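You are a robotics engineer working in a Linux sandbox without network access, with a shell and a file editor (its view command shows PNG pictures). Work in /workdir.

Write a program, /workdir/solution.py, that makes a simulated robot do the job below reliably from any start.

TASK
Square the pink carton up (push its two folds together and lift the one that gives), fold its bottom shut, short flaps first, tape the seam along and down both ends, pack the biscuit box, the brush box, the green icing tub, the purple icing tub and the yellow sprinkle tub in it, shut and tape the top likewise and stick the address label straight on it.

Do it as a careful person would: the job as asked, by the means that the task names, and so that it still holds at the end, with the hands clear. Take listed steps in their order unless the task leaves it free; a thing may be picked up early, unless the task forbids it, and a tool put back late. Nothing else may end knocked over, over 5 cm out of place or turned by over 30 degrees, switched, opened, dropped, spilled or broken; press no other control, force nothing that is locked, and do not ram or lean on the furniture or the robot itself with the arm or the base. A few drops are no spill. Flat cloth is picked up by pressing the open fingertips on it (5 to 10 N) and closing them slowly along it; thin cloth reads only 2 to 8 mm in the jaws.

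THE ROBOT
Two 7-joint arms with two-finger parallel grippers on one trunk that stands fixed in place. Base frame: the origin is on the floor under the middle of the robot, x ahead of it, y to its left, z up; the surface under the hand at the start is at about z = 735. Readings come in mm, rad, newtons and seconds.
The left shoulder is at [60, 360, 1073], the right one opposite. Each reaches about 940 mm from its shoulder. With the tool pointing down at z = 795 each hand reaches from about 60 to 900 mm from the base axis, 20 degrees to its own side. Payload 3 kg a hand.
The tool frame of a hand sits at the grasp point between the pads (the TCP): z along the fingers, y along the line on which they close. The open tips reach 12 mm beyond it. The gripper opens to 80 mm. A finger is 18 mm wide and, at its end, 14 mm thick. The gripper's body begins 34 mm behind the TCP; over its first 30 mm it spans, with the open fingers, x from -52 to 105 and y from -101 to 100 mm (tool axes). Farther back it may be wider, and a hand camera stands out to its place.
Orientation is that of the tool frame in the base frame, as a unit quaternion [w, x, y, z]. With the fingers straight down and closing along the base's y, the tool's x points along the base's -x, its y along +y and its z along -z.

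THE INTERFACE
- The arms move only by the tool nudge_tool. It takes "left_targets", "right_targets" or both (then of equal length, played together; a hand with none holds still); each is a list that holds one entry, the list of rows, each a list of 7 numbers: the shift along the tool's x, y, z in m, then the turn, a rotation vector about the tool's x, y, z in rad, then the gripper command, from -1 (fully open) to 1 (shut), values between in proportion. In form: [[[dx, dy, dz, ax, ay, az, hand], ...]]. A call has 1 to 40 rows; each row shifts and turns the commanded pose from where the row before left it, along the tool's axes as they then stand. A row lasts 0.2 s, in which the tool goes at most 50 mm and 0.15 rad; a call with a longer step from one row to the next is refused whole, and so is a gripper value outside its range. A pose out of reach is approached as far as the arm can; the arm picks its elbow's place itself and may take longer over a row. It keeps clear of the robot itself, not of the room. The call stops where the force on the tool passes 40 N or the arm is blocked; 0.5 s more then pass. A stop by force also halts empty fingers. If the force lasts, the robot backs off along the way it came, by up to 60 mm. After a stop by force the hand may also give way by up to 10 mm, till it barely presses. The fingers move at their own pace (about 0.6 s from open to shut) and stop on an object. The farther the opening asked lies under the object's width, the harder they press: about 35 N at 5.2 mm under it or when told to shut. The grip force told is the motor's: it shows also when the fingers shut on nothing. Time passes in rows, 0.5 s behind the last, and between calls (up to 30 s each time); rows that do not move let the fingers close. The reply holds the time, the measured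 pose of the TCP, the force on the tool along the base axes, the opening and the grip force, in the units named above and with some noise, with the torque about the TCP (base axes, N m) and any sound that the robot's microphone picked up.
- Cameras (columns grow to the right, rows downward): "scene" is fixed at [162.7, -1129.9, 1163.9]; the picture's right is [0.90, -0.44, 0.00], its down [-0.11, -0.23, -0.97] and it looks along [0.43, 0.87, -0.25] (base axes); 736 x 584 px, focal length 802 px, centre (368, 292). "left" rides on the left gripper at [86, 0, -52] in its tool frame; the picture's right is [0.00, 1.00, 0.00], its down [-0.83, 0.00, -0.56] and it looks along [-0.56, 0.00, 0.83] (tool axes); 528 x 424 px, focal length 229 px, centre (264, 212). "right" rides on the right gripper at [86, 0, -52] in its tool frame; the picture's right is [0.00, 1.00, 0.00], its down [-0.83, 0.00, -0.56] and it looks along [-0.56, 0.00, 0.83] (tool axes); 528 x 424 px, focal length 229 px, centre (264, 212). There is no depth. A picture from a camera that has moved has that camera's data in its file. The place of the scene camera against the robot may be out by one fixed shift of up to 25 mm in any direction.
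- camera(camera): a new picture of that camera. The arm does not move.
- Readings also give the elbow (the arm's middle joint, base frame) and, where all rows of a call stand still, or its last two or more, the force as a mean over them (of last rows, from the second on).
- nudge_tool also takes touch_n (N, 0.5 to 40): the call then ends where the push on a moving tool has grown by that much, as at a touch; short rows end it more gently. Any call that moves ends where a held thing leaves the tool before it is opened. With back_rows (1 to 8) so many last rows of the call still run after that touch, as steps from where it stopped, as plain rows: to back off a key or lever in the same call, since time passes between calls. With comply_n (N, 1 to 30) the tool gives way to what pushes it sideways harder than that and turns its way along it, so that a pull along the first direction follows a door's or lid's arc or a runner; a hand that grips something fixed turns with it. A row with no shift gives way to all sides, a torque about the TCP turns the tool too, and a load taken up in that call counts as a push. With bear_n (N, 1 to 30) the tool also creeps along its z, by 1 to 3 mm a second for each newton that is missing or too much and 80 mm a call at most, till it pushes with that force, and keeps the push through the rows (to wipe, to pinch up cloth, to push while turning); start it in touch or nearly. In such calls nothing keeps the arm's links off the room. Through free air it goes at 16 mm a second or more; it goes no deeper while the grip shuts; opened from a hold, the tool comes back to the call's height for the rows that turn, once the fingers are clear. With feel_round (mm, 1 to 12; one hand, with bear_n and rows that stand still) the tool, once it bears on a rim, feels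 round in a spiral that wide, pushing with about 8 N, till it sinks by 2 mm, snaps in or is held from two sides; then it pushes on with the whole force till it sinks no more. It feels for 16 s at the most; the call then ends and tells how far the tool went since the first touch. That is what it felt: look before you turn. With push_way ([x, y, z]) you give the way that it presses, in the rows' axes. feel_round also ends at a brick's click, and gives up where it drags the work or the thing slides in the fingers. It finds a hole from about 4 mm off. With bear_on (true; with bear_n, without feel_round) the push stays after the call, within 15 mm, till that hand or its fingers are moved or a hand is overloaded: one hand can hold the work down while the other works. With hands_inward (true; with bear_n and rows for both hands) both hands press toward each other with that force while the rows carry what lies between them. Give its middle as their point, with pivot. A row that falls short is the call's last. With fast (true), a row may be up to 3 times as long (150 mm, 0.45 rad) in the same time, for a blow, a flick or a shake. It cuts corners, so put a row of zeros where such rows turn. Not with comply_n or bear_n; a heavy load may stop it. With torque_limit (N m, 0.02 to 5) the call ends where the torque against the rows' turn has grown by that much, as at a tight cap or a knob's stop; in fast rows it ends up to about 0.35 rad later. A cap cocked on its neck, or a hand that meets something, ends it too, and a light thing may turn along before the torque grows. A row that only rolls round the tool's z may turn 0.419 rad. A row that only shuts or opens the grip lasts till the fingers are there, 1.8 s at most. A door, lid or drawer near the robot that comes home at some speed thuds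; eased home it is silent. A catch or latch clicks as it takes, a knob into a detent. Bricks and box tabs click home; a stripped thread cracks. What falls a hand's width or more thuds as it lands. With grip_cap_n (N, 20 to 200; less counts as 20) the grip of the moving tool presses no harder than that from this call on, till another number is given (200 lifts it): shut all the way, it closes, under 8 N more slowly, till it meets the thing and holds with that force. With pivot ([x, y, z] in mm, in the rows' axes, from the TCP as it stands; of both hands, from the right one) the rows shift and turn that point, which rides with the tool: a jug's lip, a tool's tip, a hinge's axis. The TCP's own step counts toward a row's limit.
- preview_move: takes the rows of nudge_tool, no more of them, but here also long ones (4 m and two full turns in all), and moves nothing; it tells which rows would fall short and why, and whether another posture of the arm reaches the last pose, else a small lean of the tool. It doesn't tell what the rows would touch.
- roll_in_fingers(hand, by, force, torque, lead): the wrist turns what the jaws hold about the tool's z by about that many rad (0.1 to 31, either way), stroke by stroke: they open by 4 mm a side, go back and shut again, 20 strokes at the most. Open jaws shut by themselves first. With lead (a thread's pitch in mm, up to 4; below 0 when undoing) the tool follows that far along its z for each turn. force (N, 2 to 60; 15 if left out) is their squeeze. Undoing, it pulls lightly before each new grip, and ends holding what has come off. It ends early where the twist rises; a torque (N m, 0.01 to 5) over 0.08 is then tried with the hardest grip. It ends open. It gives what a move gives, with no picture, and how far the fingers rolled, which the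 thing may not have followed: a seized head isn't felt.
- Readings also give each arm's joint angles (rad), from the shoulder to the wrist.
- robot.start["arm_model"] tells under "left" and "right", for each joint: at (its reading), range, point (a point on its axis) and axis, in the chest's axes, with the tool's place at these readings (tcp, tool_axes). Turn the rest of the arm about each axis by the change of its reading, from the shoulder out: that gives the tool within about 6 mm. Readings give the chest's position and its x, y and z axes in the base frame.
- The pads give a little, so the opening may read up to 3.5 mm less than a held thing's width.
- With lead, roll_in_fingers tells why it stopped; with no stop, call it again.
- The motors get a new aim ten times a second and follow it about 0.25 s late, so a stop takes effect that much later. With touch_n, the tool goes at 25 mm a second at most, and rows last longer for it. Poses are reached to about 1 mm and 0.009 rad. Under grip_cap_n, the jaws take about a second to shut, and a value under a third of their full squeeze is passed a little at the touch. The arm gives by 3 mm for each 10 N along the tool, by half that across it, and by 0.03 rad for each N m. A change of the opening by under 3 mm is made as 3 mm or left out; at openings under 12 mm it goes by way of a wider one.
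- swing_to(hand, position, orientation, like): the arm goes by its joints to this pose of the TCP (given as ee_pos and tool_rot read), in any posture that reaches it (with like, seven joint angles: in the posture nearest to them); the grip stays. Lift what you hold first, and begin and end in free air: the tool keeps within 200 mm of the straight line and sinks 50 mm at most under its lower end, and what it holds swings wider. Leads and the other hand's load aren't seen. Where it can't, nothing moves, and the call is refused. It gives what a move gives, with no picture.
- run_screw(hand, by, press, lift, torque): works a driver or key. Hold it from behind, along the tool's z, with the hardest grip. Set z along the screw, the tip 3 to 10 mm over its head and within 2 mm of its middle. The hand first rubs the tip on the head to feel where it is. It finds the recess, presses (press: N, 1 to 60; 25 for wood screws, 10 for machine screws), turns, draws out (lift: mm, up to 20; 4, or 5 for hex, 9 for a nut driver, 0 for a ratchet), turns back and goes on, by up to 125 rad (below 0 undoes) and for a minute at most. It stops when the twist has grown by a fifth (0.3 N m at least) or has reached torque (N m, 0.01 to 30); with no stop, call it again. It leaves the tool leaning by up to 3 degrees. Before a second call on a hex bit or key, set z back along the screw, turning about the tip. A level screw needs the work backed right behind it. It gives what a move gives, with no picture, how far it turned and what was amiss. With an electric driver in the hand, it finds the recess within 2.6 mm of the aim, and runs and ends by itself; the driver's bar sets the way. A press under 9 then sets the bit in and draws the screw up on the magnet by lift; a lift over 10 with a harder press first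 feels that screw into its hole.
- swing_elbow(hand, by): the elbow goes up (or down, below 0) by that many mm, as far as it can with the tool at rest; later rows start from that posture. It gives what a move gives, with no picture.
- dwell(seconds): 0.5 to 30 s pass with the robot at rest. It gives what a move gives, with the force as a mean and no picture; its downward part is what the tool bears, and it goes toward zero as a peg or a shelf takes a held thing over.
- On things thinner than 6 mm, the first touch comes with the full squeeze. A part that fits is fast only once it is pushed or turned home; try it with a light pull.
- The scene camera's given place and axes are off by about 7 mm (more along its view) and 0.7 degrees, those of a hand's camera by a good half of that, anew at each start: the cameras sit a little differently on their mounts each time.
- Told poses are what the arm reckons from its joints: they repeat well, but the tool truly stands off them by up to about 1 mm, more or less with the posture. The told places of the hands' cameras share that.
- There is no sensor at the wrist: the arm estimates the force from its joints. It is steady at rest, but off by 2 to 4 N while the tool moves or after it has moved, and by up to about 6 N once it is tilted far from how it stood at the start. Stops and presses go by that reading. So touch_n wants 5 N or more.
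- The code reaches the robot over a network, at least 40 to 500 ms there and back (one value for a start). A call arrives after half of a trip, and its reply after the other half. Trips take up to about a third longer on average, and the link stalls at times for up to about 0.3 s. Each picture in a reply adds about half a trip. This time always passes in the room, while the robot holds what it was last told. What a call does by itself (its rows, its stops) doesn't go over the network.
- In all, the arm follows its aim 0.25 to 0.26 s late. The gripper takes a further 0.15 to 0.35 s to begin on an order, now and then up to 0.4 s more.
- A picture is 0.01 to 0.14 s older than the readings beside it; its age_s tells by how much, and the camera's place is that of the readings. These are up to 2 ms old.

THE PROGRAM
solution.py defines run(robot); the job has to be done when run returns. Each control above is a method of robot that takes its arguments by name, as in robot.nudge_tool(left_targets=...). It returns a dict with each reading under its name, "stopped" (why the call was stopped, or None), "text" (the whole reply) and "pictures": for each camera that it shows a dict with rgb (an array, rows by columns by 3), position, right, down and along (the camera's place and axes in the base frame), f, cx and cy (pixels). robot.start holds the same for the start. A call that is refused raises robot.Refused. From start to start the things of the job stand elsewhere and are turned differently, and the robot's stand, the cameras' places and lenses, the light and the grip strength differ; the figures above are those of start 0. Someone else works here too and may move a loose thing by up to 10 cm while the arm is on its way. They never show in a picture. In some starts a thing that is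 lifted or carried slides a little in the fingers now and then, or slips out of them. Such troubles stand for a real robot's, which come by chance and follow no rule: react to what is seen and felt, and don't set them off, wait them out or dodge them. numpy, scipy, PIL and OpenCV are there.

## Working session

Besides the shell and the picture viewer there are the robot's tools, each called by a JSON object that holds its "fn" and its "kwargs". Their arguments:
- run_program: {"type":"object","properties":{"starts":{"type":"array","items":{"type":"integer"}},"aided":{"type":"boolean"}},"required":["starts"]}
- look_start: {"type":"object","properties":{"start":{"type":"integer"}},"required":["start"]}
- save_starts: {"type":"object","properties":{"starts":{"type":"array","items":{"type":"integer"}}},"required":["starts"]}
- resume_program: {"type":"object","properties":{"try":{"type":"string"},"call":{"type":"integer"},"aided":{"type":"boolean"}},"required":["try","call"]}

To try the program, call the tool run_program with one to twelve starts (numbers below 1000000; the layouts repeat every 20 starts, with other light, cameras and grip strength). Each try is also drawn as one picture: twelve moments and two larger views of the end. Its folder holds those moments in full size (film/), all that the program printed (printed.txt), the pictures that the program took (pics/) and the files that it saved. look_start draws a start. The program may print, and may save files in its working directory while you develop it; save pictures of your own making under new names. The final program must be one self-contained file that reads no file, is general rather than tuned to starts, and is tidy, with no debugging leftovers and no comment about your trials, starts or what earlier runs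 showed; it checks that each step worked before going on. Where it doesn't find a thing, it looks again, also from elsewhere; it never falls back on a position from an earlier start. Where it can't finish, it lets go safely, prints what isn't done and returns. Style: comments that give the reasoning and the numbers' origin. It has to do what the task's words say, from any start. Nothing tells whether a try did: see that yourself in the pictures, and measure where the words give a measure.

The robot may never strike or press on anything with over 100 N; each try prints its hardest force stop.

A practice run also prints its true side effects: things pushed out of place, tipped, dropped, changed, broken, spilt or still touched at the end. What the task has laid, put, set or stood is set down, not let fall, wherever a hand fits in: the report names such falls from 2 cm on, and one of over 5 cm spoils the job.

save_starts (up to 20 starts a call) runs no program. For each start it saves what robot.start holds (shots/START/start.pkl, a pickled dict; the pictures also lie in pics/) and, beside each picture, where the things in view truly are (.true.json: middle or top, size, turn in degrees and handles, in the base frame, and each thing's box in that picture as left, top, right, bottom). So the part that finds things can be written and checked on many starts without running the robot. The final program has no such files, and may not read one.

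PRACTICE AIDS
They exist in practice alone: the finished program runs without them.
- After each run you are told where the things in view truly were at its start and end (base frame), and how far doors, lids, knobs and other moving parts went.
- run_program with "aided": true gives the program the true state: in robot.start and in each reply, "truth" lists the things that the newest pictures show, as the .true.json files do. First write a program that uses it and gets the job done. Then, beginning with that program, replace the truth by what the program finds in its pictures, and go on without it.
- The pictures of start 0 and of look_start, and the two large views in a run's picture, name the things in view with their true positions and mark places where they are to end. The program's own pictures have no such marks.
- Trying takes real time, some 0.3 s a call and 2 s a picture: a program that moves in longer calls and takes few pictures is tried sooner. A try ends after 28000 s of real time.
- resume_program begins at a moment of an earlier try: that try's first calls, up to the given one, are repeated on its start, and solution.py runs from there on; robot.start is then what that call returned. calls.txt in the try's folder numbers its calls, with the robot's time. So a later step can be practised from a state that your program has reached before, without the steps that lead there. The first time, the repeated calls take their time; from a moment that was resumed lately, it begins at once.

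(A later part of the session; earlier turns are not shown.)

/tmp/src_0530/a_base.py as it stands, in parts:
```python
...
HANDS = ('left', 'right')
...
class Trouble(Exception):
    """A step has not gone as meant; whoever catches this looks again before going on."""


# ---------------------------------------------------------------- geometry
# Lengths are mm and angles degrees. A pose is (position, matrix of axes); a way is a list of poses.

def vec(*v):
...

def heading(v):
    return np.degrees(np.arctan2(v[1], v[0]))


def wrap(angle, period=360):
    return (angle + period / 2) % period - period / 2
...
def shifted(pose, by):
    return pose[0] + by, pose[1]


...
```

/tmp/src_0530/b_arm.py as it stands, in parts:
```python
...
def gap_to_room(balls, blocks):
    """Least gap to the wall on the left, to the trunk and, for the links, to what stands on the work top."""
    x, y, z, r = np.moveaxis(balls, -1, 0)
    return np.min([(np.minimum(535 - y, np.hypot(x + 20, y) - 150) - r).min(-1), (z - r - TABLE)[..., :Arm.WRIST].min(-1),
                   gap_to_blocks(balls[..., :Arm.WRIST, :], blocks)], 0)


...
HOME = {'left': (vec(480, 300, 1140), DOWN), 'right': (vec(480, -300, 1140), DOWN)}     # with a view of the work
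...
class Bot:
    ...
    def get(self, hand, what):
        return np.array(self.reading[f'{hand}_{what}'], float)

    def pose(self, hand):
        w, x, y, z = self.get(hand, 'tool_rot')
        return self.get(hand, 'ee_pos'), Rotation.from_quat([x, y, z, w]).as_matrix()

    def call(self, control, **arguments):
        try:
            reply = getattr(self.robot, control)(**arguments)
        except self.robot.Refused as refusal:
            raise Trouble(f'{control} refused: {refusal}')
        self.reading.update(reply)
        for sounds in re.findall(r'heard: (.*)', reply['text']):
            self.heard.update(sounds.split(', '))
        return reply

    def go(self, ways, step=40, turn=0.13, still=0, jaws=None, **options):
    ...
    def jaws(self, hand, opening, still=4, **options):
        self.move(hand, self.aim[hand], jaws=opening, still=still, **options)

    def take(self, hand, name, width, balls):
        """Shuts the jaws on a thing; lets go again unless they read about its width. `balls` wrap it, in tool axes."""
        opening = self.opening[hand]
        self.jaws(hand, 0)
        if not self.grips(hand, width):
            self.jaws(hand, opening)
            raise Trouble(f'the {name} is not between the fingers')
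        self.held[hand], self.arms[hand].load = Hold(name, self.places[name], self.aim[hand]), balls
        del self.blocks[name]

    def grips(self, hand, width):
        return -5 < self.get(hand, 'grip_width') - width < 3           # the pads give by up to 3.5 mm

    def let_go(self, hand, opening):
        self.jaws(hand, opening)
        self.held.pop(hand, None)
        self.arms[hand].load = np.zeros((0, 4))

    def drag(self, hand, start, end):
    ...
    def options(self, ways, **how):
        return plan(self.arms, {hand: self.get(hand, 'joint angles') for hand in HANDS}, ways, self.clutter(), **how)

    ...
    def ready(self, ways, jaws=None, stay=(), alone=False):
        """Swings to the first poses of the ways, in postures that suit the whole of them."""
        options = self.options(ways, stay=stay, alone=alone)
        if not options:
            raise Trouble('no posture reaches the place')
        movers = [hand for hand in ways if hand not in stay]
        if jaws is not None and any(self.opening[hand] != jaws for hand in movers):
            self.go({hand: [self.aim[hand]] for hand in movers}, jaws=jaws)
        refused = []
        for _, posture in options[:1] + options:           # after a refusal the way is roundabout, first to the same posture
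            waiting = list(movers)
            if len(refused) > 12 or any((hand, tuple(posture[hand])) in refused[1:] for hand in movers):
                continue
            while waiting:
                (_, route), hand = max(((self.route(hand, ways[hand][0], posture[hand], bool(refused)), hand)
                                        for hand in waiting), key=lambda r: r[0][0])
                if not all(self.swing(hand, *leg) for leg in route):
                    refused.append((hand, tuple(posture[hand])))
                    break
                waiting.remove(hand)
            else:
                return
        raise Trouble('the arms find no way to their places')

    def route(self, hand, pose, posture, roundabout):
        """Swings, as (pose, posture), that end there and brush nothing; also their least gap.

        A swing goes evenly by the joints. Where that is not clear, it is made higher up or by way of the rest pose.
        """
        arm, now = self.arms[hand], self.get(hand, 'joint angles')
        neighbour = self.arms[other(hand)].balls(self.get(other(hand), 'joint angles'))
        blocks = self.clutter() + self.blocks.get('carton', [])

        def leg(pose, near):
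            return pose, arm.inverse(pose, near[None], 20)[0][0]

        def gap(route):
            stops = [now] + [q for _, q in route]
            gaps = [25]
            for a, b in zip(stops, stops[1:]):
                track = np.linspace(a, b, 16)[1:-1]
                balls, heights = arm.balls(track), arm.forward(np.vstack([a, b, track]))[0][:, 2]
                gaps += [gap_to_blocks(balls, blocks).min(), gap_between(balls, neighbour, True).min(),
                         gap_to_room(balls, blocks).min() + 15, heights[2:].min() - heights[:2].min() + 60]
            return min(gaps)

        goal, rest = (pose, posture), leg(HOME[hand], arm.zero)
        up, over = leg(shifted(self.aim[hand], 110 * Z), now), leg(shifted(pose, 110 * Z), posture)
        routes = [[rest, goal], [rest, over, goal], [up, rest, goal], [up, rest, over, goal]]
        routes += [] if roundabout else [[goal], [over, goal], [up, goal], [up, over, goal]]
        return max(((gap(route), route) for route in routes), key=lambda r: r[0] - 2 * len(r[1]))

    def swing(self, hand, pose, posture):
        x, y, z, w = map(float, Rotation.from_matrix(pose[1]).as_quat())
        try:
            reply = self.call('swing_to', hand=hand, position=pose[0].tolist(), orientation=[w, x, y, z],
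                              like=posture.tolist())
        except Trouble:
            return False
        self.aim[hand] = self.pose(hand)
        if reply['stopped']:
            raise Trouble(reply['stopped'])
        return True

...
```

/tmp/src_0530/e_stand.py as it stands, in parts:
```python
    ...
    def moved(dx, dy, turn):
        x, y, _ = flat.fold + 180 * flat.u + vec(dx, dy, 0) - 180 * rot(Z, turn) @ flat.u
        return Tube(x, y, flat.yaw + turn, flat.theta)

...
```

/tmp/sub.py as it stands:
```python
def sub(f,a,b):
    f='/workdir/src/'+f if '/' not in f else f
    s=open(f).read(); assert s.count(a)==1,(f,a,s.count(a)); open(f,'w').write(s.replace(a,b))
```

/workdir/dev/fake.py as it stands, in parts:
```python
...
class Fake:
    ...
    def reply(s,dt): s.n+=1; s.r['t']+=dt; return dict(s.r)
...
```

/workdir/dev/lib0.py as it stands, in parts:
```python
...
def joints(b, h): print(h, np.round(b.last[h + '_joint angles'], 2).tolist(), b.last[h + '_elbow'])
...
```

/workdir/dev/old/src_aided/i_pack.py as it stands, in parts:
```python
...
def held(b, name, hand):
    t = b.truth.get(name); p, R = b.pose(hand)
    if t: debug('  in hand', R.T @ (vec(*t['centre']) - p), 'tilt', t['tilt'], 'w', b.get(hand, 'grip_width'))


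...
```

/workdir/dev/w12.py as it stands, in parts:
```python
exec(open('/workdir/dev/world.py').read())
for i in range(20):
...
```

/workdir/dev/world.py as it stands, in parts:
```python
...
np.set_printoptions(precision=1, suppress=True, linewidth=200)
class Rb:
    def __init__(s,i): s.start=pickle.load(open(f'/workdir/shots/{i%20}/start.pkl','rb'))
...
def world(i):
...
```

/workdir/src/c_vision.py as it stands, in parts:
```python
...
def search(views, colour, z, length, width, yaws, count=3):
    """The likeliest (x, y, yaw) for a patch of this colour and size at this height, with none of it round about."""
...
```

```bash
cd /workdir; python3 - <<'E'
exec(open('/tmp/sub.py').read())
# ---- base
sub('a_base.py','''    """A step has not gone as meant; whoever catches this looks again before going on."""
''','''    """A step has not gone as meant; whoever catches this looks again before going on."""


class Refusal(Trouble):
    """The robot has refused a call, and nothing has moved."""
''')
sub('a_base.py','''def heading(v):
    return np.degrees(np.arctan2(v[1], v[0]))


''','')
sub('/workdir/dev/world.py','''class Rb:''','''def heading(v): return np.degrees(np.arctan2(v[1], v[0]))
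class Rb:''')
# ---- arm
f='b_arm.py'
sub(f,"np.hypot(x + 20, y) - 150)","np.hypot(x + 20, y) - 115)")
sub(f,"""            raise Trouble(f'{control} refused: {refusal}')
        self.reading.update(reply)
        for sounds in re.findall(r'heard: (.*)', reply['text']):
            self.heard.update(sounds.split(', '))
        return reply
""","""            raise Refusal(f'{control} refused: {refusal}')
        self.reading.update(reply)
        for sounds in re.findall(r'heard: (.*)', reply['text']):
            self.heard.update(sounds.split(', '))
        if slip := re.search(r'(left|right) hand\\): the held thing left', reply['stopped'] or ''):
            self.aim = {hand: self.pose(hand) for hand in HANDS}
            raise Trouble(f'the {self.unload(slip[1])} has slipped out of the hand')
        return reply
""")
sub(f,"""        if not self.grips(hand, width):
            self.jaws(hand, opening)
""","""        if not -5 < self.get(hand, 'grip_width') - width < 3:          # the pads give by up to 3.5 mm
            self.jaws(hand, opening)
""")
sub(f,"""    def grips(self, hand, width):
        return -5 < self.get(hand, 'grip_width') - width < 3           # the pads give by up to 3.5 mm

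    def let_go(self, hand, opening):
        self.jaws(hand, opening)
        self.held.pop(hand, None)
        self.arms[hand].load = np.zeros((0, 4))
""","""    def check_hold(self, hand):
        if self.get(hand, 'grip_width') < 8:
            raise Trouble(f'the {self.unload(hand)} has slipped out of the hand')

    def unload(self, hand):
        \"\"\"Notes that the hand is empty, and tells what it held.\"\"\"
        self.arms[hand].load = np.zeros((0, 4))
        return self.held.pop(hand).name if hand in self.held else 'load'

    def let_go(self, hand, opening):
        self.jaws(hand, opening)
        self.unload(hand)
""")
sub(f,"""        refused = []
        for _, posture in options[:1] + options:           # after a refusal the way is roundabout, first to the same posture
            waiting = list(movers)
            if len(refused) > 12 or any((hand, tuple(posture[hand])) in refused[1:] for hand in movers):
                continue
            while waiting:
                (_, route), hand = max(((self.route(hand, ways[hand][0], posture[hand], bool(refused)), hand)
                                        for hand in waiting), key=lambda r: r[0][0])
                if not all(self.swing(hand, *leg) for leg in route):
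                    refused.append((hand, tuple(posture[hand])))
                    break
                waiting.remove(hand)
            else:
                return
        raise Trouble('the arms find no way to their places')

    def route(self, hand, pose, posture, roundabout):
        \"\"\"Swings, as (pose, posture), that end there and brush nothing; also their least gap.

        A swing goes evenly by the joints. Where that is not clear, it is made higher up or by way of the rest pose.
        \"\"\"
""","""        refused = []
        for _, posture in options[:1] * 2 + options[:40]:          # the best posture is worth more than one route
            waiting = list(movers)
            while waiting:
                routes = [(*self.route(hand, ways[hand][0], posture[hand], refused), hand) for hand in waiting]
                _, route, hand = max(routes, key=lambda r: r[0])
                if not all(r[1] for r in routes) or not all(self.swing(hand, *leg, refused) for leg in route):
                    break
                waiting.remove(hand)
            else:
                return
        raise Trouble('the arms find no way to their places')

    def route(self, hand, pose, posture, refused):
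        \"\"\"The least gap on the best route there, and its swings as (pose, posture); none of them has been refused yet.

        A swing goes evenly by the joints. Where that is not clear, it is made higher up or by way of the rest pose.
        \"\"\"
""")
sub(f,"""        goal, rest = (pose, posture), leg(HOME[hand], arm.zero)
        up, over = leg(shifted(self.aim[hand], 110 * Z), now), leg(shifted(pose, 110 * Z), posture)
        routes = [[rest, goal], [rest, over, goal], [up, rest, goal], [up, rest, over, goal]]
        routes += [] if roundabout else [[goal], [over, goal], [up, goal], [up, over, goal]]
        return max(((gap(route), route) for route in routes), key=lambda r: r[0] - 2 * len(r[1]))

    def swing(self, hand, pose, posture):
""","""        def untried(route):
            stops = [now] + [q for _, q in route]
            return all(np.abs(np.r_[a, b] - ends).max() > 0.1 for a, b in zip(stops, stops[1:]) for ends in refused)

        goal, rest = (pose, posture), leg(HOME[hand], arm.zero)
        up, over = leg(shifted(self.aim[hand], 110 * Z), now), leg(shifted(pose, 110 * Z), posture)
        routes = [[rest, goal], [up, rest, goal]] + [[goal], [up, goal]] * (not refused)
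        if not refused:
            routes += [[*route[:-1], over, goal] for route in routes]
        return max(((gap(route), route) for route in routes if untried(route)), key=lambda r: r[0] - 2 * len(r[1]),
                   default=(0, []))

    def swing(self, hand, pose, posture, refused):
""")
sub(f,"""        except Trouble:
            return False
        self.aim[hand] = self.pose(hand)
""","""        except Refusal:
            refused.append(np.r_[self.get(hand, 'joint angles'), posture])
            return False
        self.aim[hand] = self.pose(hand)
""")
E
grep -n "def ready" -A75 src/b_arm.py | sed -n 1,80p
```

```text
271:    def ready(self, ways, jaws=None, stay=(), alone=False):
272-        """Swings to the first poses of the ways, in postures that suit the whole of them."""
273-        options = self.options(ways, stay=stay, alone=alone)
274-        if not options:
275-            raise Trouble('no posture reaches the place')
276-        movers = [hand for hand in ways if hand not in stay]
277-        if jaws is not None and any(self.opening[hand] != jaws for hand in movers):
278-            self.go({hand: [self.aim[hand]] for hand in movers}, jaws=jaws)
279-        refused = []
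280-        for _, posture in options[:1] * 2 + options[:40]:          # the best posture is worth more than one route
281-            waiting = list(movers)
282-            while waiting:
283-                routes = [(*self.route(hand, ways[hand][0], posture[hand], refused), hand) for hand in waiting]
284-                _, route, hand = max(routes, key=lambda r: r[0])
285-                if not all(r[1] for r in routes) or not all(self.swing(hand, *leg, refused) for leg in route):
286-                    break
287-                waiting.remove(hand)
288-            else:
289-                return
290-        raise Trouble('the arms find no way to their places')
291-
292-    def route(self, hand, pose, posture, refused):
293-        """The least gap on the best route there, and its swings as (pose, posture); none of them has been refused yet.
294-
295-        A swing goes evenly by the joints. Where that is not clear, it is made higher up or by way of the rest pose.
296-        """
297-        arm, now = self.arms[hand], self.get(hand, 'joint angles')
298-        neighbour = self.arms[other(hand)].balls(self.get(other(hand), 'joint angles'))
299-        blocks = self.clutter() + self.blocks.get('carton', [])
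300-
301-        def leg(pose, near):
302-            return pose, arm.inverse(pose, near[None], 20)[0][0]
303-
304-        def gap(route):
305-            stops = [now] + [q for _, q in route]
306-            gaps = [25]
307-            for a, b in zip(stops, stops[1:]):
308-                track = np.linspace(a, b, 16)[1:-1]
309-                balls, heights = arm.balls(track), arm.forward(np.vstack([a, b, track]))[0][:, 2]
310-                gaps += [gap_to_blocks(balls, blocks).min(), gap_between(balls, neighbour, True).min(),
311-                         gap_to_room(balls, blocks).min() + 15, heights[2:].min() - heights[:2].min() + 60]
312-            return min(gaps)
313-
314-        def untried(route):
315-            stops = [now] + [q for _, q in route]
316-            return all(np.abs(np.r_[a, b] - ends).max() > 0.1 for a, b in zip(stops, stops[1:]) for ends in refused)
317-
318-        goal, rest = (pose, posture), leg(HOME[hand], arm.zero)
319-        up, over = leg(shifted(self.aim[hand], 110 * Z), now), leg(shifted(pose, 110 * Z), posture)
320-        routes = [[rest, goal], [up, rest, goal]] + [[goal], [up, goal]] * (not refused)
321-        if not refused:
322-            routes += [[*route[:-1], over, goal] for route in routes]
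323-        return max(((gap(route), route) for route in routes if untried(route)), key=lambda r: r[0] - 2 * len(r[1]),
324-                   default=(0, []))
325-
326-    def swing(self, hand, pose, posture, refused):
327-        x, y, z, w = map(float, Rotation.from_matrix(pose[1]).as_quat())
328-        try:
329-            reply = self.call('swing_to', hand=hand, position=pose[0].tolist(), orientation=[w, x, y, z],
330-                              like=posture.tolist())
331-        except Refusal:
332-            refused.append(np.r_[self.get(hand, 'joint angles'), posture])
333-            return False
334-        self.aim[hand] = self.pose(hand)
335-        if reply['stopped']:
336-            raise Trouble(reply['stopped'])
337-        return True
338-
339-    def part_arms(self):
340-        """Where the arms are too close for a swing, steps one hand at a time the way that frees them most."""
341-        def gaps(hand, by):
342-            arm, blocks = self.arms[hand], self.clutter() + self.blocks.get('carton', [])
343-            q, error = arm.inverse(shifted(self.aim[hand], by), self.get(hand, 'joint angles')[None], 10)
344-            balls, neighbour = arm.balls(q[0]), self.arms[other(hand)].balls(self.get(other(hand), 'joint angles'))
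345-            return gap_between(balls, neighbour, True), min(gap_to_blocks(balls, blocks), gap_to_room(balls, blocks), 20) - 1e3 * error[0]
346-
```

```bash
cd /workdir; ls src dev; wc -l src/*.py; cat /tmp/sub.py; cat dev/b.sh
```

```text
dev:
b.sh
col.py
data.py
dip.py
dip2.py
e1.py
e10.py
e11.py
e12.py
e13.py
e14.py
e15.py
e16.py
e17.py
e18.py
e2.py
e20.py
e21.py
e22.py
e23.py
e24.py
e25.py
e26.py
e27.py
e28.py
e29.py
e3.py
e30.py
e31.py
e32.py
e33.py
e34.py
e4.py
e5.py
e6.py
e7.py
e8.py
e9.py
ev.py
ev2.py
fake.py
flap0.py
gun0.py
hs.py
kin.py
kin2.py
last.sh
lay.py
lib0.py
maps.py
model0.py
mont.py
move0.py
off.py
off2.py
old
old_e_stand.py
pic.sh
plan0.py
rect.py
rep.py
scan1.py
stand0.py
t1.py
t2.py
t3.py
t4.py
t5.py
t6.py
tp.py
tr.sh
truths.py
undef.py
v1.py
v10.py
v2.py
v3.py
v4.py
v5.py
v6.py
v7.py
v8.py
v9.py
vis.py
w1.py
w10.py
w11.py
w12.py
w2.py
w3.py
w4.py
w5.py
w6.py
w7.py
w8.py
w9.py
world.py

src:
a_base.py
b_arm.py
c_things.py
c_vision.py
d_eyes.py
e_stand.py
f_flaps.py
g_carry.py
h_tape.py
i_pack.py
j_label.py
k_main.py
z_dev.py
   100 src/a_base.py
   367 src/b_arm.py
    75 src/c_things.py
   282 src/c_vision.py
   202 src/d_eyes.py
   109 src/e_stand.py
   137 src/f_flaps.py
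   126 src/g_carry.py
   222 src/h_tape.py
   166 src/i_pack.py
   117 src/j_label.py
    61 src/k_main.py
   105 src/z_dev.py
  2069 total
def sub(f,a,b):
    f='/workdir/src/'+f if '/' not in f else f
    s=open(f).read(); assert s.count(a)==1,(f,a,s.count(a)); open(f,'w').write(s.replace(a,b))
#!/bin/bash
# b.sh final | b.sh [experiment]
cd /workdir
if [ "$1" = final ]; then cat src/[a-y]_*.py > solution.py; else cat src/[a-z]_*.py ${1:+dev/$1.py} > solution.py; fi
python3 -m py_compile solution.py
```

```bash
cd /workdir; cat src/a_base.py src/b_arm.py
```

```text
import re
from collections import Counter, namedtuple
from contextlib import suppress
from functools import partial

import cv2
import numpy as np
from scipy.spatial.transform import Rotation

X, Y, Z = np.eye(3)
DOWN = np.diag([-1.0, 1.0, -1.0])      # tool axes with the fingers straight down
HANDS = ('left', 'right')
CAMERAS = ('scene', *HANDS)


class Trouble(Exception):
    """A step has not gone as meant; whoever catches this looks again before going on."""


class Refusal(Trouble):
    """The robot has refused a call, and nothing has moved."""


# ---------------------------------------------------------------- geometry
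# Lengths are mm and angles degrees. A pose is (position, matrix of axes); a way is a list of poses.

def vec(*v):
    return np.array(v, float)


def unit(v):
    return np.asarray(v, float) / np.linalg.norm(v)


def sind(a):
    return np.sin(np.radians(a))


def cosd(a):
    return np.cos(np.radians(a))


def wrap(angle, period=360):
    return (angle + period / 2) % period - period / 2


def rot(axis, angle):
    return Rotation.from_rotvec(unit(axis) * np.radians(angle)).as_matrix()


def frame(z, x):
    """Axes with this z, and with their x as near to the given one as can be."""
    z = unit(z)
    x = unit(x - z * np.dot(x, z))
    return np.column_stack([x, np.cross(z, x), z])


def shifted(pose, by):
    return pose[0] + by, pose[1]


def slid(pose, slide):
    """The pose for a hand whose load has slid between the pads: along the tool's x and z, and about its y."""
    return pose[0] + pose[1] @ vec(slide[0], 0, slide[1]), pose[1] @ rot(Y, slide[2])


def steps_between(a, b, step, turn):
    """How many steps of at most `step` mm and `turn` rad lead from one pose to the other."""
    angle = Rotation.from_matrix(a[1].T @ b[1]).magnitude()
    return int(max(1, np.ceil(max(np.linalg.norm(b[0] - a[0]) / step, angle / turn) - 1e-6)))


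def between(a, b, n):
    spin = Rotation.from_matrix(a[1].T @ b[1]).as_rotvec()
    return [(a[0] + (b[0] - a[0]) * k, a[1] @ Rotation.from_rotvec(spin * k).as_matrix())
            for k in np.arange(1, n + 1) / n]


def filled(ways, step, turn):
    """The hands' ways (of equal length) with poses put in between, still in step with each other."""
    out = {hand: [way[0]] for hand, way in ways.items()}
    for k in range(1, len(next(iter(ways.values())))):
        n = max(steps_between(way[k - 1], way[k], step, turn) for way in ways.values())
        for hand, way in ways.items():
            out[hand] += between(way[k - 1], way[k], n)
    return out


def part(ways, start, stop=None):
    return {hand: way[start:stop] for hand, way in ways.items()}


def joined(stages):
    return {hand: [pose for ways in stages.values() for pose in ways[hand]] for hand in HANDS}


def paired(moments):
    """A list of (left pose, right pose) as the two hands' ways."""
    return {hand: [m[i] for m in moments] for i, hand in enumerate(HANDS)}


# ---------------------------------------------------------------- the arms

class Arm:
    """One arm's kinematics from robot.start['arm_model'], for many postures at once."""

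    LINK_RADII = vec(65, 70, 60, 58, 36, 50, 55)       # upper arm, elbow, then along the forearm
    # Balls (x, y, z, radius; tool axes) that wrap the wrist, the gripper's body, its camera and the fingers.
    HAND = np.array([[0, 0, -240, 46], [0, 0, -207, 52], [0, 0, -160, 46], [0, 0, -115, 44]]
                    + [[0, y, -110, 28] for y in (-62, 62)] + [[0, y, -66, 33] for y in (-72, -36, 0, 36, 72)]
                    + [[86, 0, -52, 20], [55, 0, -78, 12], [-36, 0, -66, 18]] + [[0, y, -5, 18] for y in (-45, 45)], float)
    WRIST, GRIPPER, FINGERS, LOAD = 7, 11, 21, 23      # where each part begins among the balls of the whole arm

    def __init__(self, model, chest, side):
        self.side = side
        self.zero, self.limits = np.array(model['at']), np.array(model['range'])
        self.points, self.axes = np.array(model['point']) + chest, np.array([unit(a) for a in model['axis']])
        self.tcp, self.tool = np.array(model['tcp']) + chest, np.array(model['tool_axes']).T
        self.cross = np.array([np.cross(np.eye(3), a) for a in self.axes])
        self.load = np.zeros((0, 4))                   # balls round what the hand holds

    def forward(self, q):
        d = (q - self.zero)[:, :, None, None]
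        turns = np.eye(3) + np.sin(d) * self.cross + (1 - np.cos(d)) * (self.cross @ self.cross)
        R, t = np.tile(np.eye(3), (len(q), 1, 1)), np.zeros((len(q), 3))
        points, axes = np.empty((len(q), 7, 3)), np.empty((len(q), 7, 3))
        for i in range(7):
            points[:, i], axes[:, i] = R @ self.points[i] + t, R @ self.axes[i]
            R = R @ turns[:, i]
            t = points[:, i] - R @ self.points[i]
        return R @ self.tcp + t, R @ self.tool, points, axes

    def inverse(self, pose, q, rounds=3):
        """Damped least-motion steps toward the pose, as the robot takes them; also the error left."""
        for k in range(rounds + 1):
            p, R, points, axes = self.forward(q)
            e = np.hstack([(pose[0] - p) / 300, Rotation.from_matrix(pose[1] @ R.transpose(0, 2, 1)).as_rotvec()])
            error = np.abs(e).max(1)
            if k == rounds or error.max() < 2e-3:
                return q, error
            J = np.concatenate([np.cross(axes, p[:, None] - points) / 300, axes], 2)
            dq = (J @ np.linalg.solve(J.transpose(0, 2, 1) @ J + 1e-3 * np.eye(6), e[..., None]))[..., 0]
            q = np.clip(q + dq * np.minimum(1, 0.4 / (np.abs(dq).max(1, keepdims=True) + 1e-9)), *self.limits.T)

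    def postures(self, pose, now):
        """Distinct postures that reach the pose, from seeds near the present one and spread widely."""
        rng = np.random.default_rng(0)
        q = rng.uniform([-1.0, -0.6, -1.0, 1.2, -2.3, -0.3, -3.4], [1.4, 1.0, 1.0, 2.8, 2.3, 2.8, 1.9], (90, 7))
        q[0], q[1:20] = now, now + rng.normal(0, 0.3, (19, 7))
        q, error = self.inverse(pose, np.clip(q, *self.limits.T), 40)
        kept = []
        for one in q[error < 3e-3]:
            if all(np.abs(one - other).max() > 0.12 for other in kept):
                kept.append(one)
        return np.array(kept).reshape(-1, 7)

    def follow(self, q, way):
        track = []
        for pose in way:
            q, error = self.inverse(pose, q)
            track.append((q, error))
        return map(np.array, zip(*track))

    def balls(self, q):
        """Balls (x, y, z, radius) round the links, the hand and the load."""
        p, R, points, axes = self.forward(q.reshape(-1, 7))
        elbow, wrist, beam = points[:, 3], points[:, 4], -self.side * 80 * axes[:, 5]
        forearm = 384 * np.sign(np.sum(axes[:, 4] * (wrist - elbow), 1, keepdims=True)) * axes[:, 4]
        links = np.stack([(points[:, 1] + 2 * points[:, 2]) / 3, elbow, wrist - 0.8 * forearm, wrist - 0.55 * forearm,
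                          wrist - 0.28 * forearm + beam, wrist + beam, wrist], 1)
        carried = np.vstack([self.HAND, self.load])
        middles = np.concatenate([links, p[:, None] + carried[:, :3] @ R.transpose(0, 2, 1)], 1)
        radii = np.broadcast_to(np.r_[self.LINK_RADII, carried[:, 3]][:, None], (*middles.shape[:2], 1))
        return np.concatenate([middles, radii], 2).reshape(*q.shape[:-1], -1, 4)


def gap_between(a, b, grippers=False):
    """Least gap between two arms' balls. Grippers and loads may be left out against each other: they are placed on purpose."""
    a, b = a[..., :, None, :], b[..., None, :, :]
    gaps = np.linalg.norm(a[..., :3] - b[..., :3], axis=-1) - a[..., 3] - b[..., 3]
    if not grippers:
        gaps[..., Arm.GRIPPER:, Arm.GRIPPER:] = np.inf
    return gaps.min((-1, -2))


def gap_to_blocks(balls, blocks):
    """Least gap to blocks that stand on the work top: (x, y, yaw, half length, half width, top, corner radius)."""
    x, y, z, r = np.moveaxis(balls, -1, 0)
    gaps = np.full(x.shape, 500.0)
    for bx, by, yaw, length, width, top, corner in blocks:
        along, across = (x - bx) * cosd(yaw) + (y - by) * sind(yaw), (y - by) * cosd(yaw) - (x - bx) * sind(yaw)
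        along, across = np.abs(along) - length + corner, np.abs(across) - width + corner
        aside = np.hypot(np.maximum(along, 0), np.maximum(across, 0)) + np.minimum(np.maximum(along, across), 0) - corner
        inside = np.minimum(np.maximum(aside, z - top), 0)
        gaps = np.minimum(gaps, np.hypot(np.maximum(aside, 0), np.maximum(z - top, 0)) + inside)
    return (gaps - r).min(-1)


def hand_balls(way, opening):
    """Small balls over fingers, body, camera, back plate and wrist, at each pose of the way."""
    shape = np.array([[0, side * (opening / 2 + y), z, 9] for side in (1, -1) for y, z in ((6, 4), (9, -10), (14, -25))]
                     + [[x, y, z, r] for wide, z, r in ((14, -40, 6), (22, -70, 10), (18, -95, 10)) for x in (wide, -wide)
                        for y in np.linspace(r - 101, 101 - r, 11)]
                     + [[92, 0, -61, 21], [55, 0, -78, 10]] + [[-48, y, z, 5] for y in (14, -14) for z in (-55, -84)]
                     + Arm.HAND[Arm.HAND[:, 2] < -100].tolist())
    return np.vstack([np.c_[p + shape[:, :3] @ R.T, shape[:, 3]] for p, R in way])


def gap_to_room(balls, blocks):
    """Least gap to the wall on the left, to the trunk and, for the links, to what stands on the work top."""
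    x, y, z, r = np.moveaxis(balls, -1, 0)
    return np.min([(np.minimum(535 - y, np.hypot(x + 20, y) - 115) - r).min(-1), (z - r - TABLE)[..., :Arm.WRIST].min(-1),
                   gap_to_blocks(balls[..., :Arm.WRIST, :], blocks)], 0)


def plan(arms, now, ways, blocks, stay=(), alone=False):
    """Postures to begin the ways in, best first, as (score, {hand: joint angles}).

    The robot keeps its posture along rows, so the start has to suit the whole way. The score is the
    least of: room to the joints' limits in rad, gaps in 100 mm, and a penalty for poses out of reach.
    Hands in `stay` keep the posture they have; with `alone` the other arm will be out of the way.
    """
    ways, found = filled(ways, 40, 0.15), {}
    for hand, arm in arms.items():
        if hand not in ways:
            found[hand] = now[hand][None], np.ones(1), np.zeros(1), arm.balls(now[hand][None])[None]
            continue
        q = now[hand][None] if hand in stay else arm.postures(ways[hand][0], now[hand])
        if not len(q):
            return []
        track, error = arm.follow(q, ways[hand])
        balls = arm.balls(track)
        room = np.minimum(track - arm.limits[:, 0], arm.limits[:, 1] - track).min((0, 2))
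        score = np.min([room - 10 * np.maximum(error.max(0) - 0.01, 0), gap_to_room(balls, blocks).min(0) / 100,
                        (balls[:, :, 1, 2].min(0) - 1050) / 300], 0)
        # A short swing, a smooth track and an upright elbow are liked.
        cost = (0.02 * np.linalg.norm(q - now[hand], axis=1) + 0.03 * np.abs(track[:, :, [0, 2]]).mean((0, 2))
                + 0.1 * np.abs(np.diff(track, axis=0, append=track[-1:])).max((0, 2)))
        best = np.argsort(cost - np.minimum(score, 0.35))[:12]
        found[hand] = q[best], score[best], cost[best], balls[::2, best]
    (ql, sl, cl, bl), (qr, sr, cr, br) = found['left'], found['right']
    apart = 1 if alone else gap_between(bl[:, :, None], br[:, None]).min(0) / 100
    scores = np.array(np.broadcast_arrays(sl[:, None], sr, apart))
    score = scores.min(0)
    merit = np.minimum(score, 0.3) + 0.5 * np.minimum(scores, 0.35).sum(0) - cl[:, None] - cr
    order = zip(*np.unravel_index(np.argsort(-merit, axis=None), merit.shape))
    return [(score[i, j], {'left': ql[i], 'right': qr[j]}) for i, j in order]


Hold = namedtuple('Hold', 'name place grip')       # a thing, where it stood, and the hand's pose that took it there
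HOME = {'left': (vec(480, 300, 1140), DOWN), 'right': (vec(480, -300, 1140), DOWN)}     # with a view of the work
PARK = {'left': (vec(580, 420, 1200), DOWN), 'right': (vec(580, -420, 1200), DOWN)}     # out of the other's way


def other(hand):
    return HANDS[hand == 'left']


class Bot:
    """The robot, moved by poses in the base frame, and what it knows of the work."""

    def __init__(self, robot):
        self.robot, self.reading, self.heard = robot, dict(robot.start), Counter()
        chest = np.array(robot.start['chest position'])
        self.arms = {hand: Arm(robot.start['arm_model'][hand], chest, side) for hand, side in zip(HANDS, (1, -1))}
        self.aim = {hand: self.pose(hand) for hand in HANDS}
        self.opening = {hand: 80 for hand in HANDS}
        self.mounts, self.casts, self.lessons = {camera: np.zeros(6) for camera in CAMERAS}, {}, 0
        self.tube = self.box = self.edge = None        # the carton lying or standing; the work top's near edge
        self.places, self.blocks = {}, {}              # what stands about, by name: (x, y, yaw) and the room it takes
        self.held, self.packed = {}, []                # a Hold by hand; what has gone into or onto the carton
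        self.gun_place = None                          # where the tape gun is to be put back, while it is away

    def get(self, hand, what):
        return np.array(self.reading[f'{hand}_{what}'], float)

    def pose(self, hand):
        w, x, y, z = self.get(hand, 'tool_rot')
        return self.get(hand, 'ee_pos'), Rotation.from_quat([x, y, z, w]).as_matrix()

    def call(self, control, **arguments):
        try:
            reply = getattr(self.robot, control)(**arguments)
        except self.robot.Refused as refusal:
            raise Refusal(f'{control} refused: {refusal}')
        self.reading.update(reply)
        for sounds in re.findall(r'heard: (.*)', reply['text']):
            self.heard.update(sounds.split(', '))
        if slip := re.search(r'(left|right) hand\): the held thing left', reply['stopped'] or ''):
            self.aim = {hand: self.pose(hand) for hand in HANDS}
            raise Trouble(f'the {self.unload(slip[1])} has slipped out of the hand')
        return reply

    def go(self, ways, step=40, turn=0.13, still=0, jaws=None, **options):
        """Follows the ways by rows of at most `step` mm and `turn` rad, then rests for `still` rows.

        Returns True where a touch that was asked for ended the move; any other stop is a Trouble.
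        """
        ways = filled({hand: [self.aim[hand], *way] for hand, way in ways.items()}, step, turn)
        rows = {}
        for hand, way in ways.items():
            way += way[-1:] * still
            if jaws is not None:
                self.opening[hand] = jaws
            rows[hand] = [[*map(float, R.T @ (q - p) / 1000), *map(float, Rotation.from_matrix(R.T @ Q).as_rotvec()),
                           float(1 - self.opening[hand] / 40)] for (p, R), (q, Q) in zip(way, way[1:])]
        for i in range(0, len(rows[hand]), 40):
            reply = self.call('nudge_tool', **{f'{hand}_targets': [rows[hand][i:i + 40]] for hand in ways}, **options)
            if reply['stopped'] or 'out of reach' in reply['text']:
                self.aim.update({hand: self.pose(hand) for hand in ways})
                if reply['stopped'] and 'touch_n' in options:
                    return True
                raise Trouble(reply['stopped'] or 'a pose was out of reach')
        self.aim.update({hand: way[-1] for hand, way in ways.items()})
        return False

    def move(self, hand, *way, **how):
        return self.go({hand: way}, **how)

    def shift(self, hand, by, **how):
        return self.move(hand, shifted(self.aim[hand], by), **how)

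    def jaws(self, hand, opening, still=4, **options):
        self.move(hand, self.aim[hand], jaws=opening, still=still, **options)

    def take(self, hand, name, width, balls):
        """Shuts the jaws on a thing; lets go again unless they read about its width. `balls` wrap it, in tool axes."""
        opening = self.opening[hand]
        self.jaws(hand, 0)
        if not -5 < self.get(hand, 'grip_width') - width < 3:          # the pads give by up to 3.5 mm
            self.jaws(hand, opening)
            raise Trouble(f'the {name} is not between the fingers')
        self.held[hand], self.arms[hand].load = Hold(name, self.places[name], self.aim[hand]), balls
        del self.blocks[name]

    def check_hold(self, hand):
        if self.get(hand, 'grip_width') < 8:
            raise Trouble(f'the {self.unload(hand)} has slipped out of the hand')

    def unload(self, hand):
        """Notes that the hand is empty, and tells what it held."""
        self.arms[hand].load = np.zeros((0, 4))
        return self.held.pop(hand).name if hand in self.held else 'load'

    def let_go(self, hand, opening):
        self.jaws(hand, opening)
        self.unload(hand)

    def drag(self, hand, start, end):
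        """Slides a flat thing under the two fingertips, which press on it with some 10 N."""
        self.move(hand, shifted(start, 20 * Z))
        if not self.move(hand, shifted(start, -6 * Z), step=4, touch_n=7):
            raise Trouble('the fingertips meet nothing')
        down = (self.aim[hand][0][2] - start[0][2] - 3.5) * Z
        self.move(hand, shifted(start, down), shifted(end, down), step=5, turn=0.03, still=2)
        self.move(hand, shifted(end, 200 * Z))

    def dwell(self, seconds):
        self.call('dwell', seconds=seconds)

    def clutter(self, *but):
        return [block for name, blocks in self.blocks.items() if name not in ('carton', *but) for block in blocks]

    def options(self, ways, **how):
        return plan(self.arms, {hand: self.get(hand, 'joint angles') for hand in HANDS}, ways, self.clutter(), **how)

    def score(self, ways, **how):
        options = self.options(ways, **how)
        return options[0][0] if options else -9

    def ready(self, ways, jaws=None, stay=(), alone=False):
        """Swings to the first poses of the ways, in postures that suit the whole of them."""
        options = self.options(ways, stay=stay, alone=alone)
        if not options:
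            raise Trouble('no posture reaches the place')
        movers = [hand for hand in ways if hand not in stay]
        if jaws is not None and any(self.opening[hand] != jaws for hand in movers):
            self.go({hand: [self.aim[hand]] for hand in movers}, jaws=jaws)
        refused = []
        for _, posture in options[:1] * 2 + options[:40]:          # the best posture is worth more than one route
            waiting = list(movers)
            while waiting:
                routes = [(*self.route(hand, ways[hand][0], posture[hand], refused), hand) for hand in waiting]
                _, route, hand = max(routes, key=lambda r: r[0])
                if not all(r[1] for r in routes) or not all(self.swing(hand, *leg, refused) for leg in route):
                    break
                waiting.remove(hand)
            else:
                return
        raise Trouble('the arms find no way to their places')

    def route(self, hand, pose, posture, refused):
        """The least gap on the best route there, and its swings as (pose, posture); none of them has been refused yet.

        A swing goes evenly by the joints. Where that is not clear, it is made higher up or by way of the rest pose.
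        """
        arm, now = self.arms[hand], self.get(hand, 'joint angles')
        neighbour = self.arms[other(hand)].balls(self.get(other(hand), 'joint angles'))
        blocks = self.clutter() + self.blocks.get('carton', [])

        def leg(pose, near):
            return pose, arm.inverse(pose, near[None], 20)[0][0]

        def gap(route):
            stops = [now] + [q for _, q in route]
            gaps = [25]
            for a, b in zip(stops, stops[1:]):
                track = np.linspace(a, b, 16)[1:-1]
                balls, heights = arm.balls(track), arm.forward(np.vstack([a, b, track]))[0][:, 2]
                gaps += [gap_to_blocks(balls, blocks).min(), gap_between(balls, neighbour, True).min(),
                         gap_to_room(balls, blocks).min() + 15, heights[2:].min() - heights[:2].min() + 60]
            return min(gaps)

        def untried(route):
            stops = [now] + [q for _, q in route]
            return all(np.abs(np.r_[a, b] - ends).max() > 0.1 for a, b in zip(stops, stops[1:]) for ends in refused)

        goal, rest = (pose, posture), leg(HOME[hand], arm.zero)
        up, over = leg(shifted(self.aim[hand], 110 * Z), now), leg(shifted(pose, 110 * Z), posture)
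        routes = [[rest, goal], [up, rest, goal]] + [[goal], [up, goal]] * (not refused)
        if not refused:
            routes += [[*route[:-1], over, goal] for route in routes]
        return max(((gap(route), route) for route in routes if untried(route)), key=lambda r: r[0] - 2 * len(r[1]),
                   default=(0, []))

    def swing(self, hand, pose, posture, refused):
        x, y, z, w = map(float, Rotation.from_matrix(pose[1]).as_quat())
        try:
            reply = self.call('swing_to', hand=hand, position=pose[0].tolist(), orientation=[w, x, y, z],
                              like=posture.tolist())
        except Refusal:
            refused.append(np.r_[self.get(hand, 'joint angles'), posture])
            return False
        self.aim[hand] = self.pose(hand)
        if reply['stopped']:
            raise Trouble(reply['stopped'])
        return True

    def part_arms(self):
        """Where the arms are too close for a swing, steps one hand at a time the way that frees them most."""
        def gaps(hand, by):
            arm, blocks = self.arms[hand], self.clutter() + self.blocks.get('carton', [])
            q, error = arm.inverse(shifted(self.aim[hand], by), self.get(hand, 'joint angles')[None], 10)
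            balls, neighbour = arm.balls(q[0]), self.arms[other(hand)].balls(self.get(other(hand), 'joint angles'))
            return gap_between(balls, neighbour, True), min(gap_to_blocks(balls, blocks), gap_to_room(balls, blocks), 20) - 1e3 * error[0]

        def merit(hand, by):
            (apart, room), (_, before) = gaps(hand, by), gaps(hand, 0 * by)
            return apart + 2 * min(room - before, 0)

        steps = [(hand, 30 * unit(by)) for hand in HANDS for by in (X, -X, Y, -Y, Z, X + Z, Z - X, Y + Z, Z - Y)]
        for _ in range(8):
            if gaps('left', 0 * Z)[0] < 35:
                with suppress(Trouble):
                    self.shift(*max(steps, key=lambda step: merit(*step)), step=10)

    def rest(self, places, *hands):
        """Swings the hands to their places of rest, HOME or PARK."""
        away = [hand for hand in hands or HANDS if steps_between(self.aim[hand], places[hand], 5, 0.1) > 1]
        if away:
            self.ready({hand: [places[hand]] for hand in away})

    def home(self, *hands):
        self.rest(HOME, *hands)

    def park(self, *hands):
        self.rest(PARK, *hands)
```

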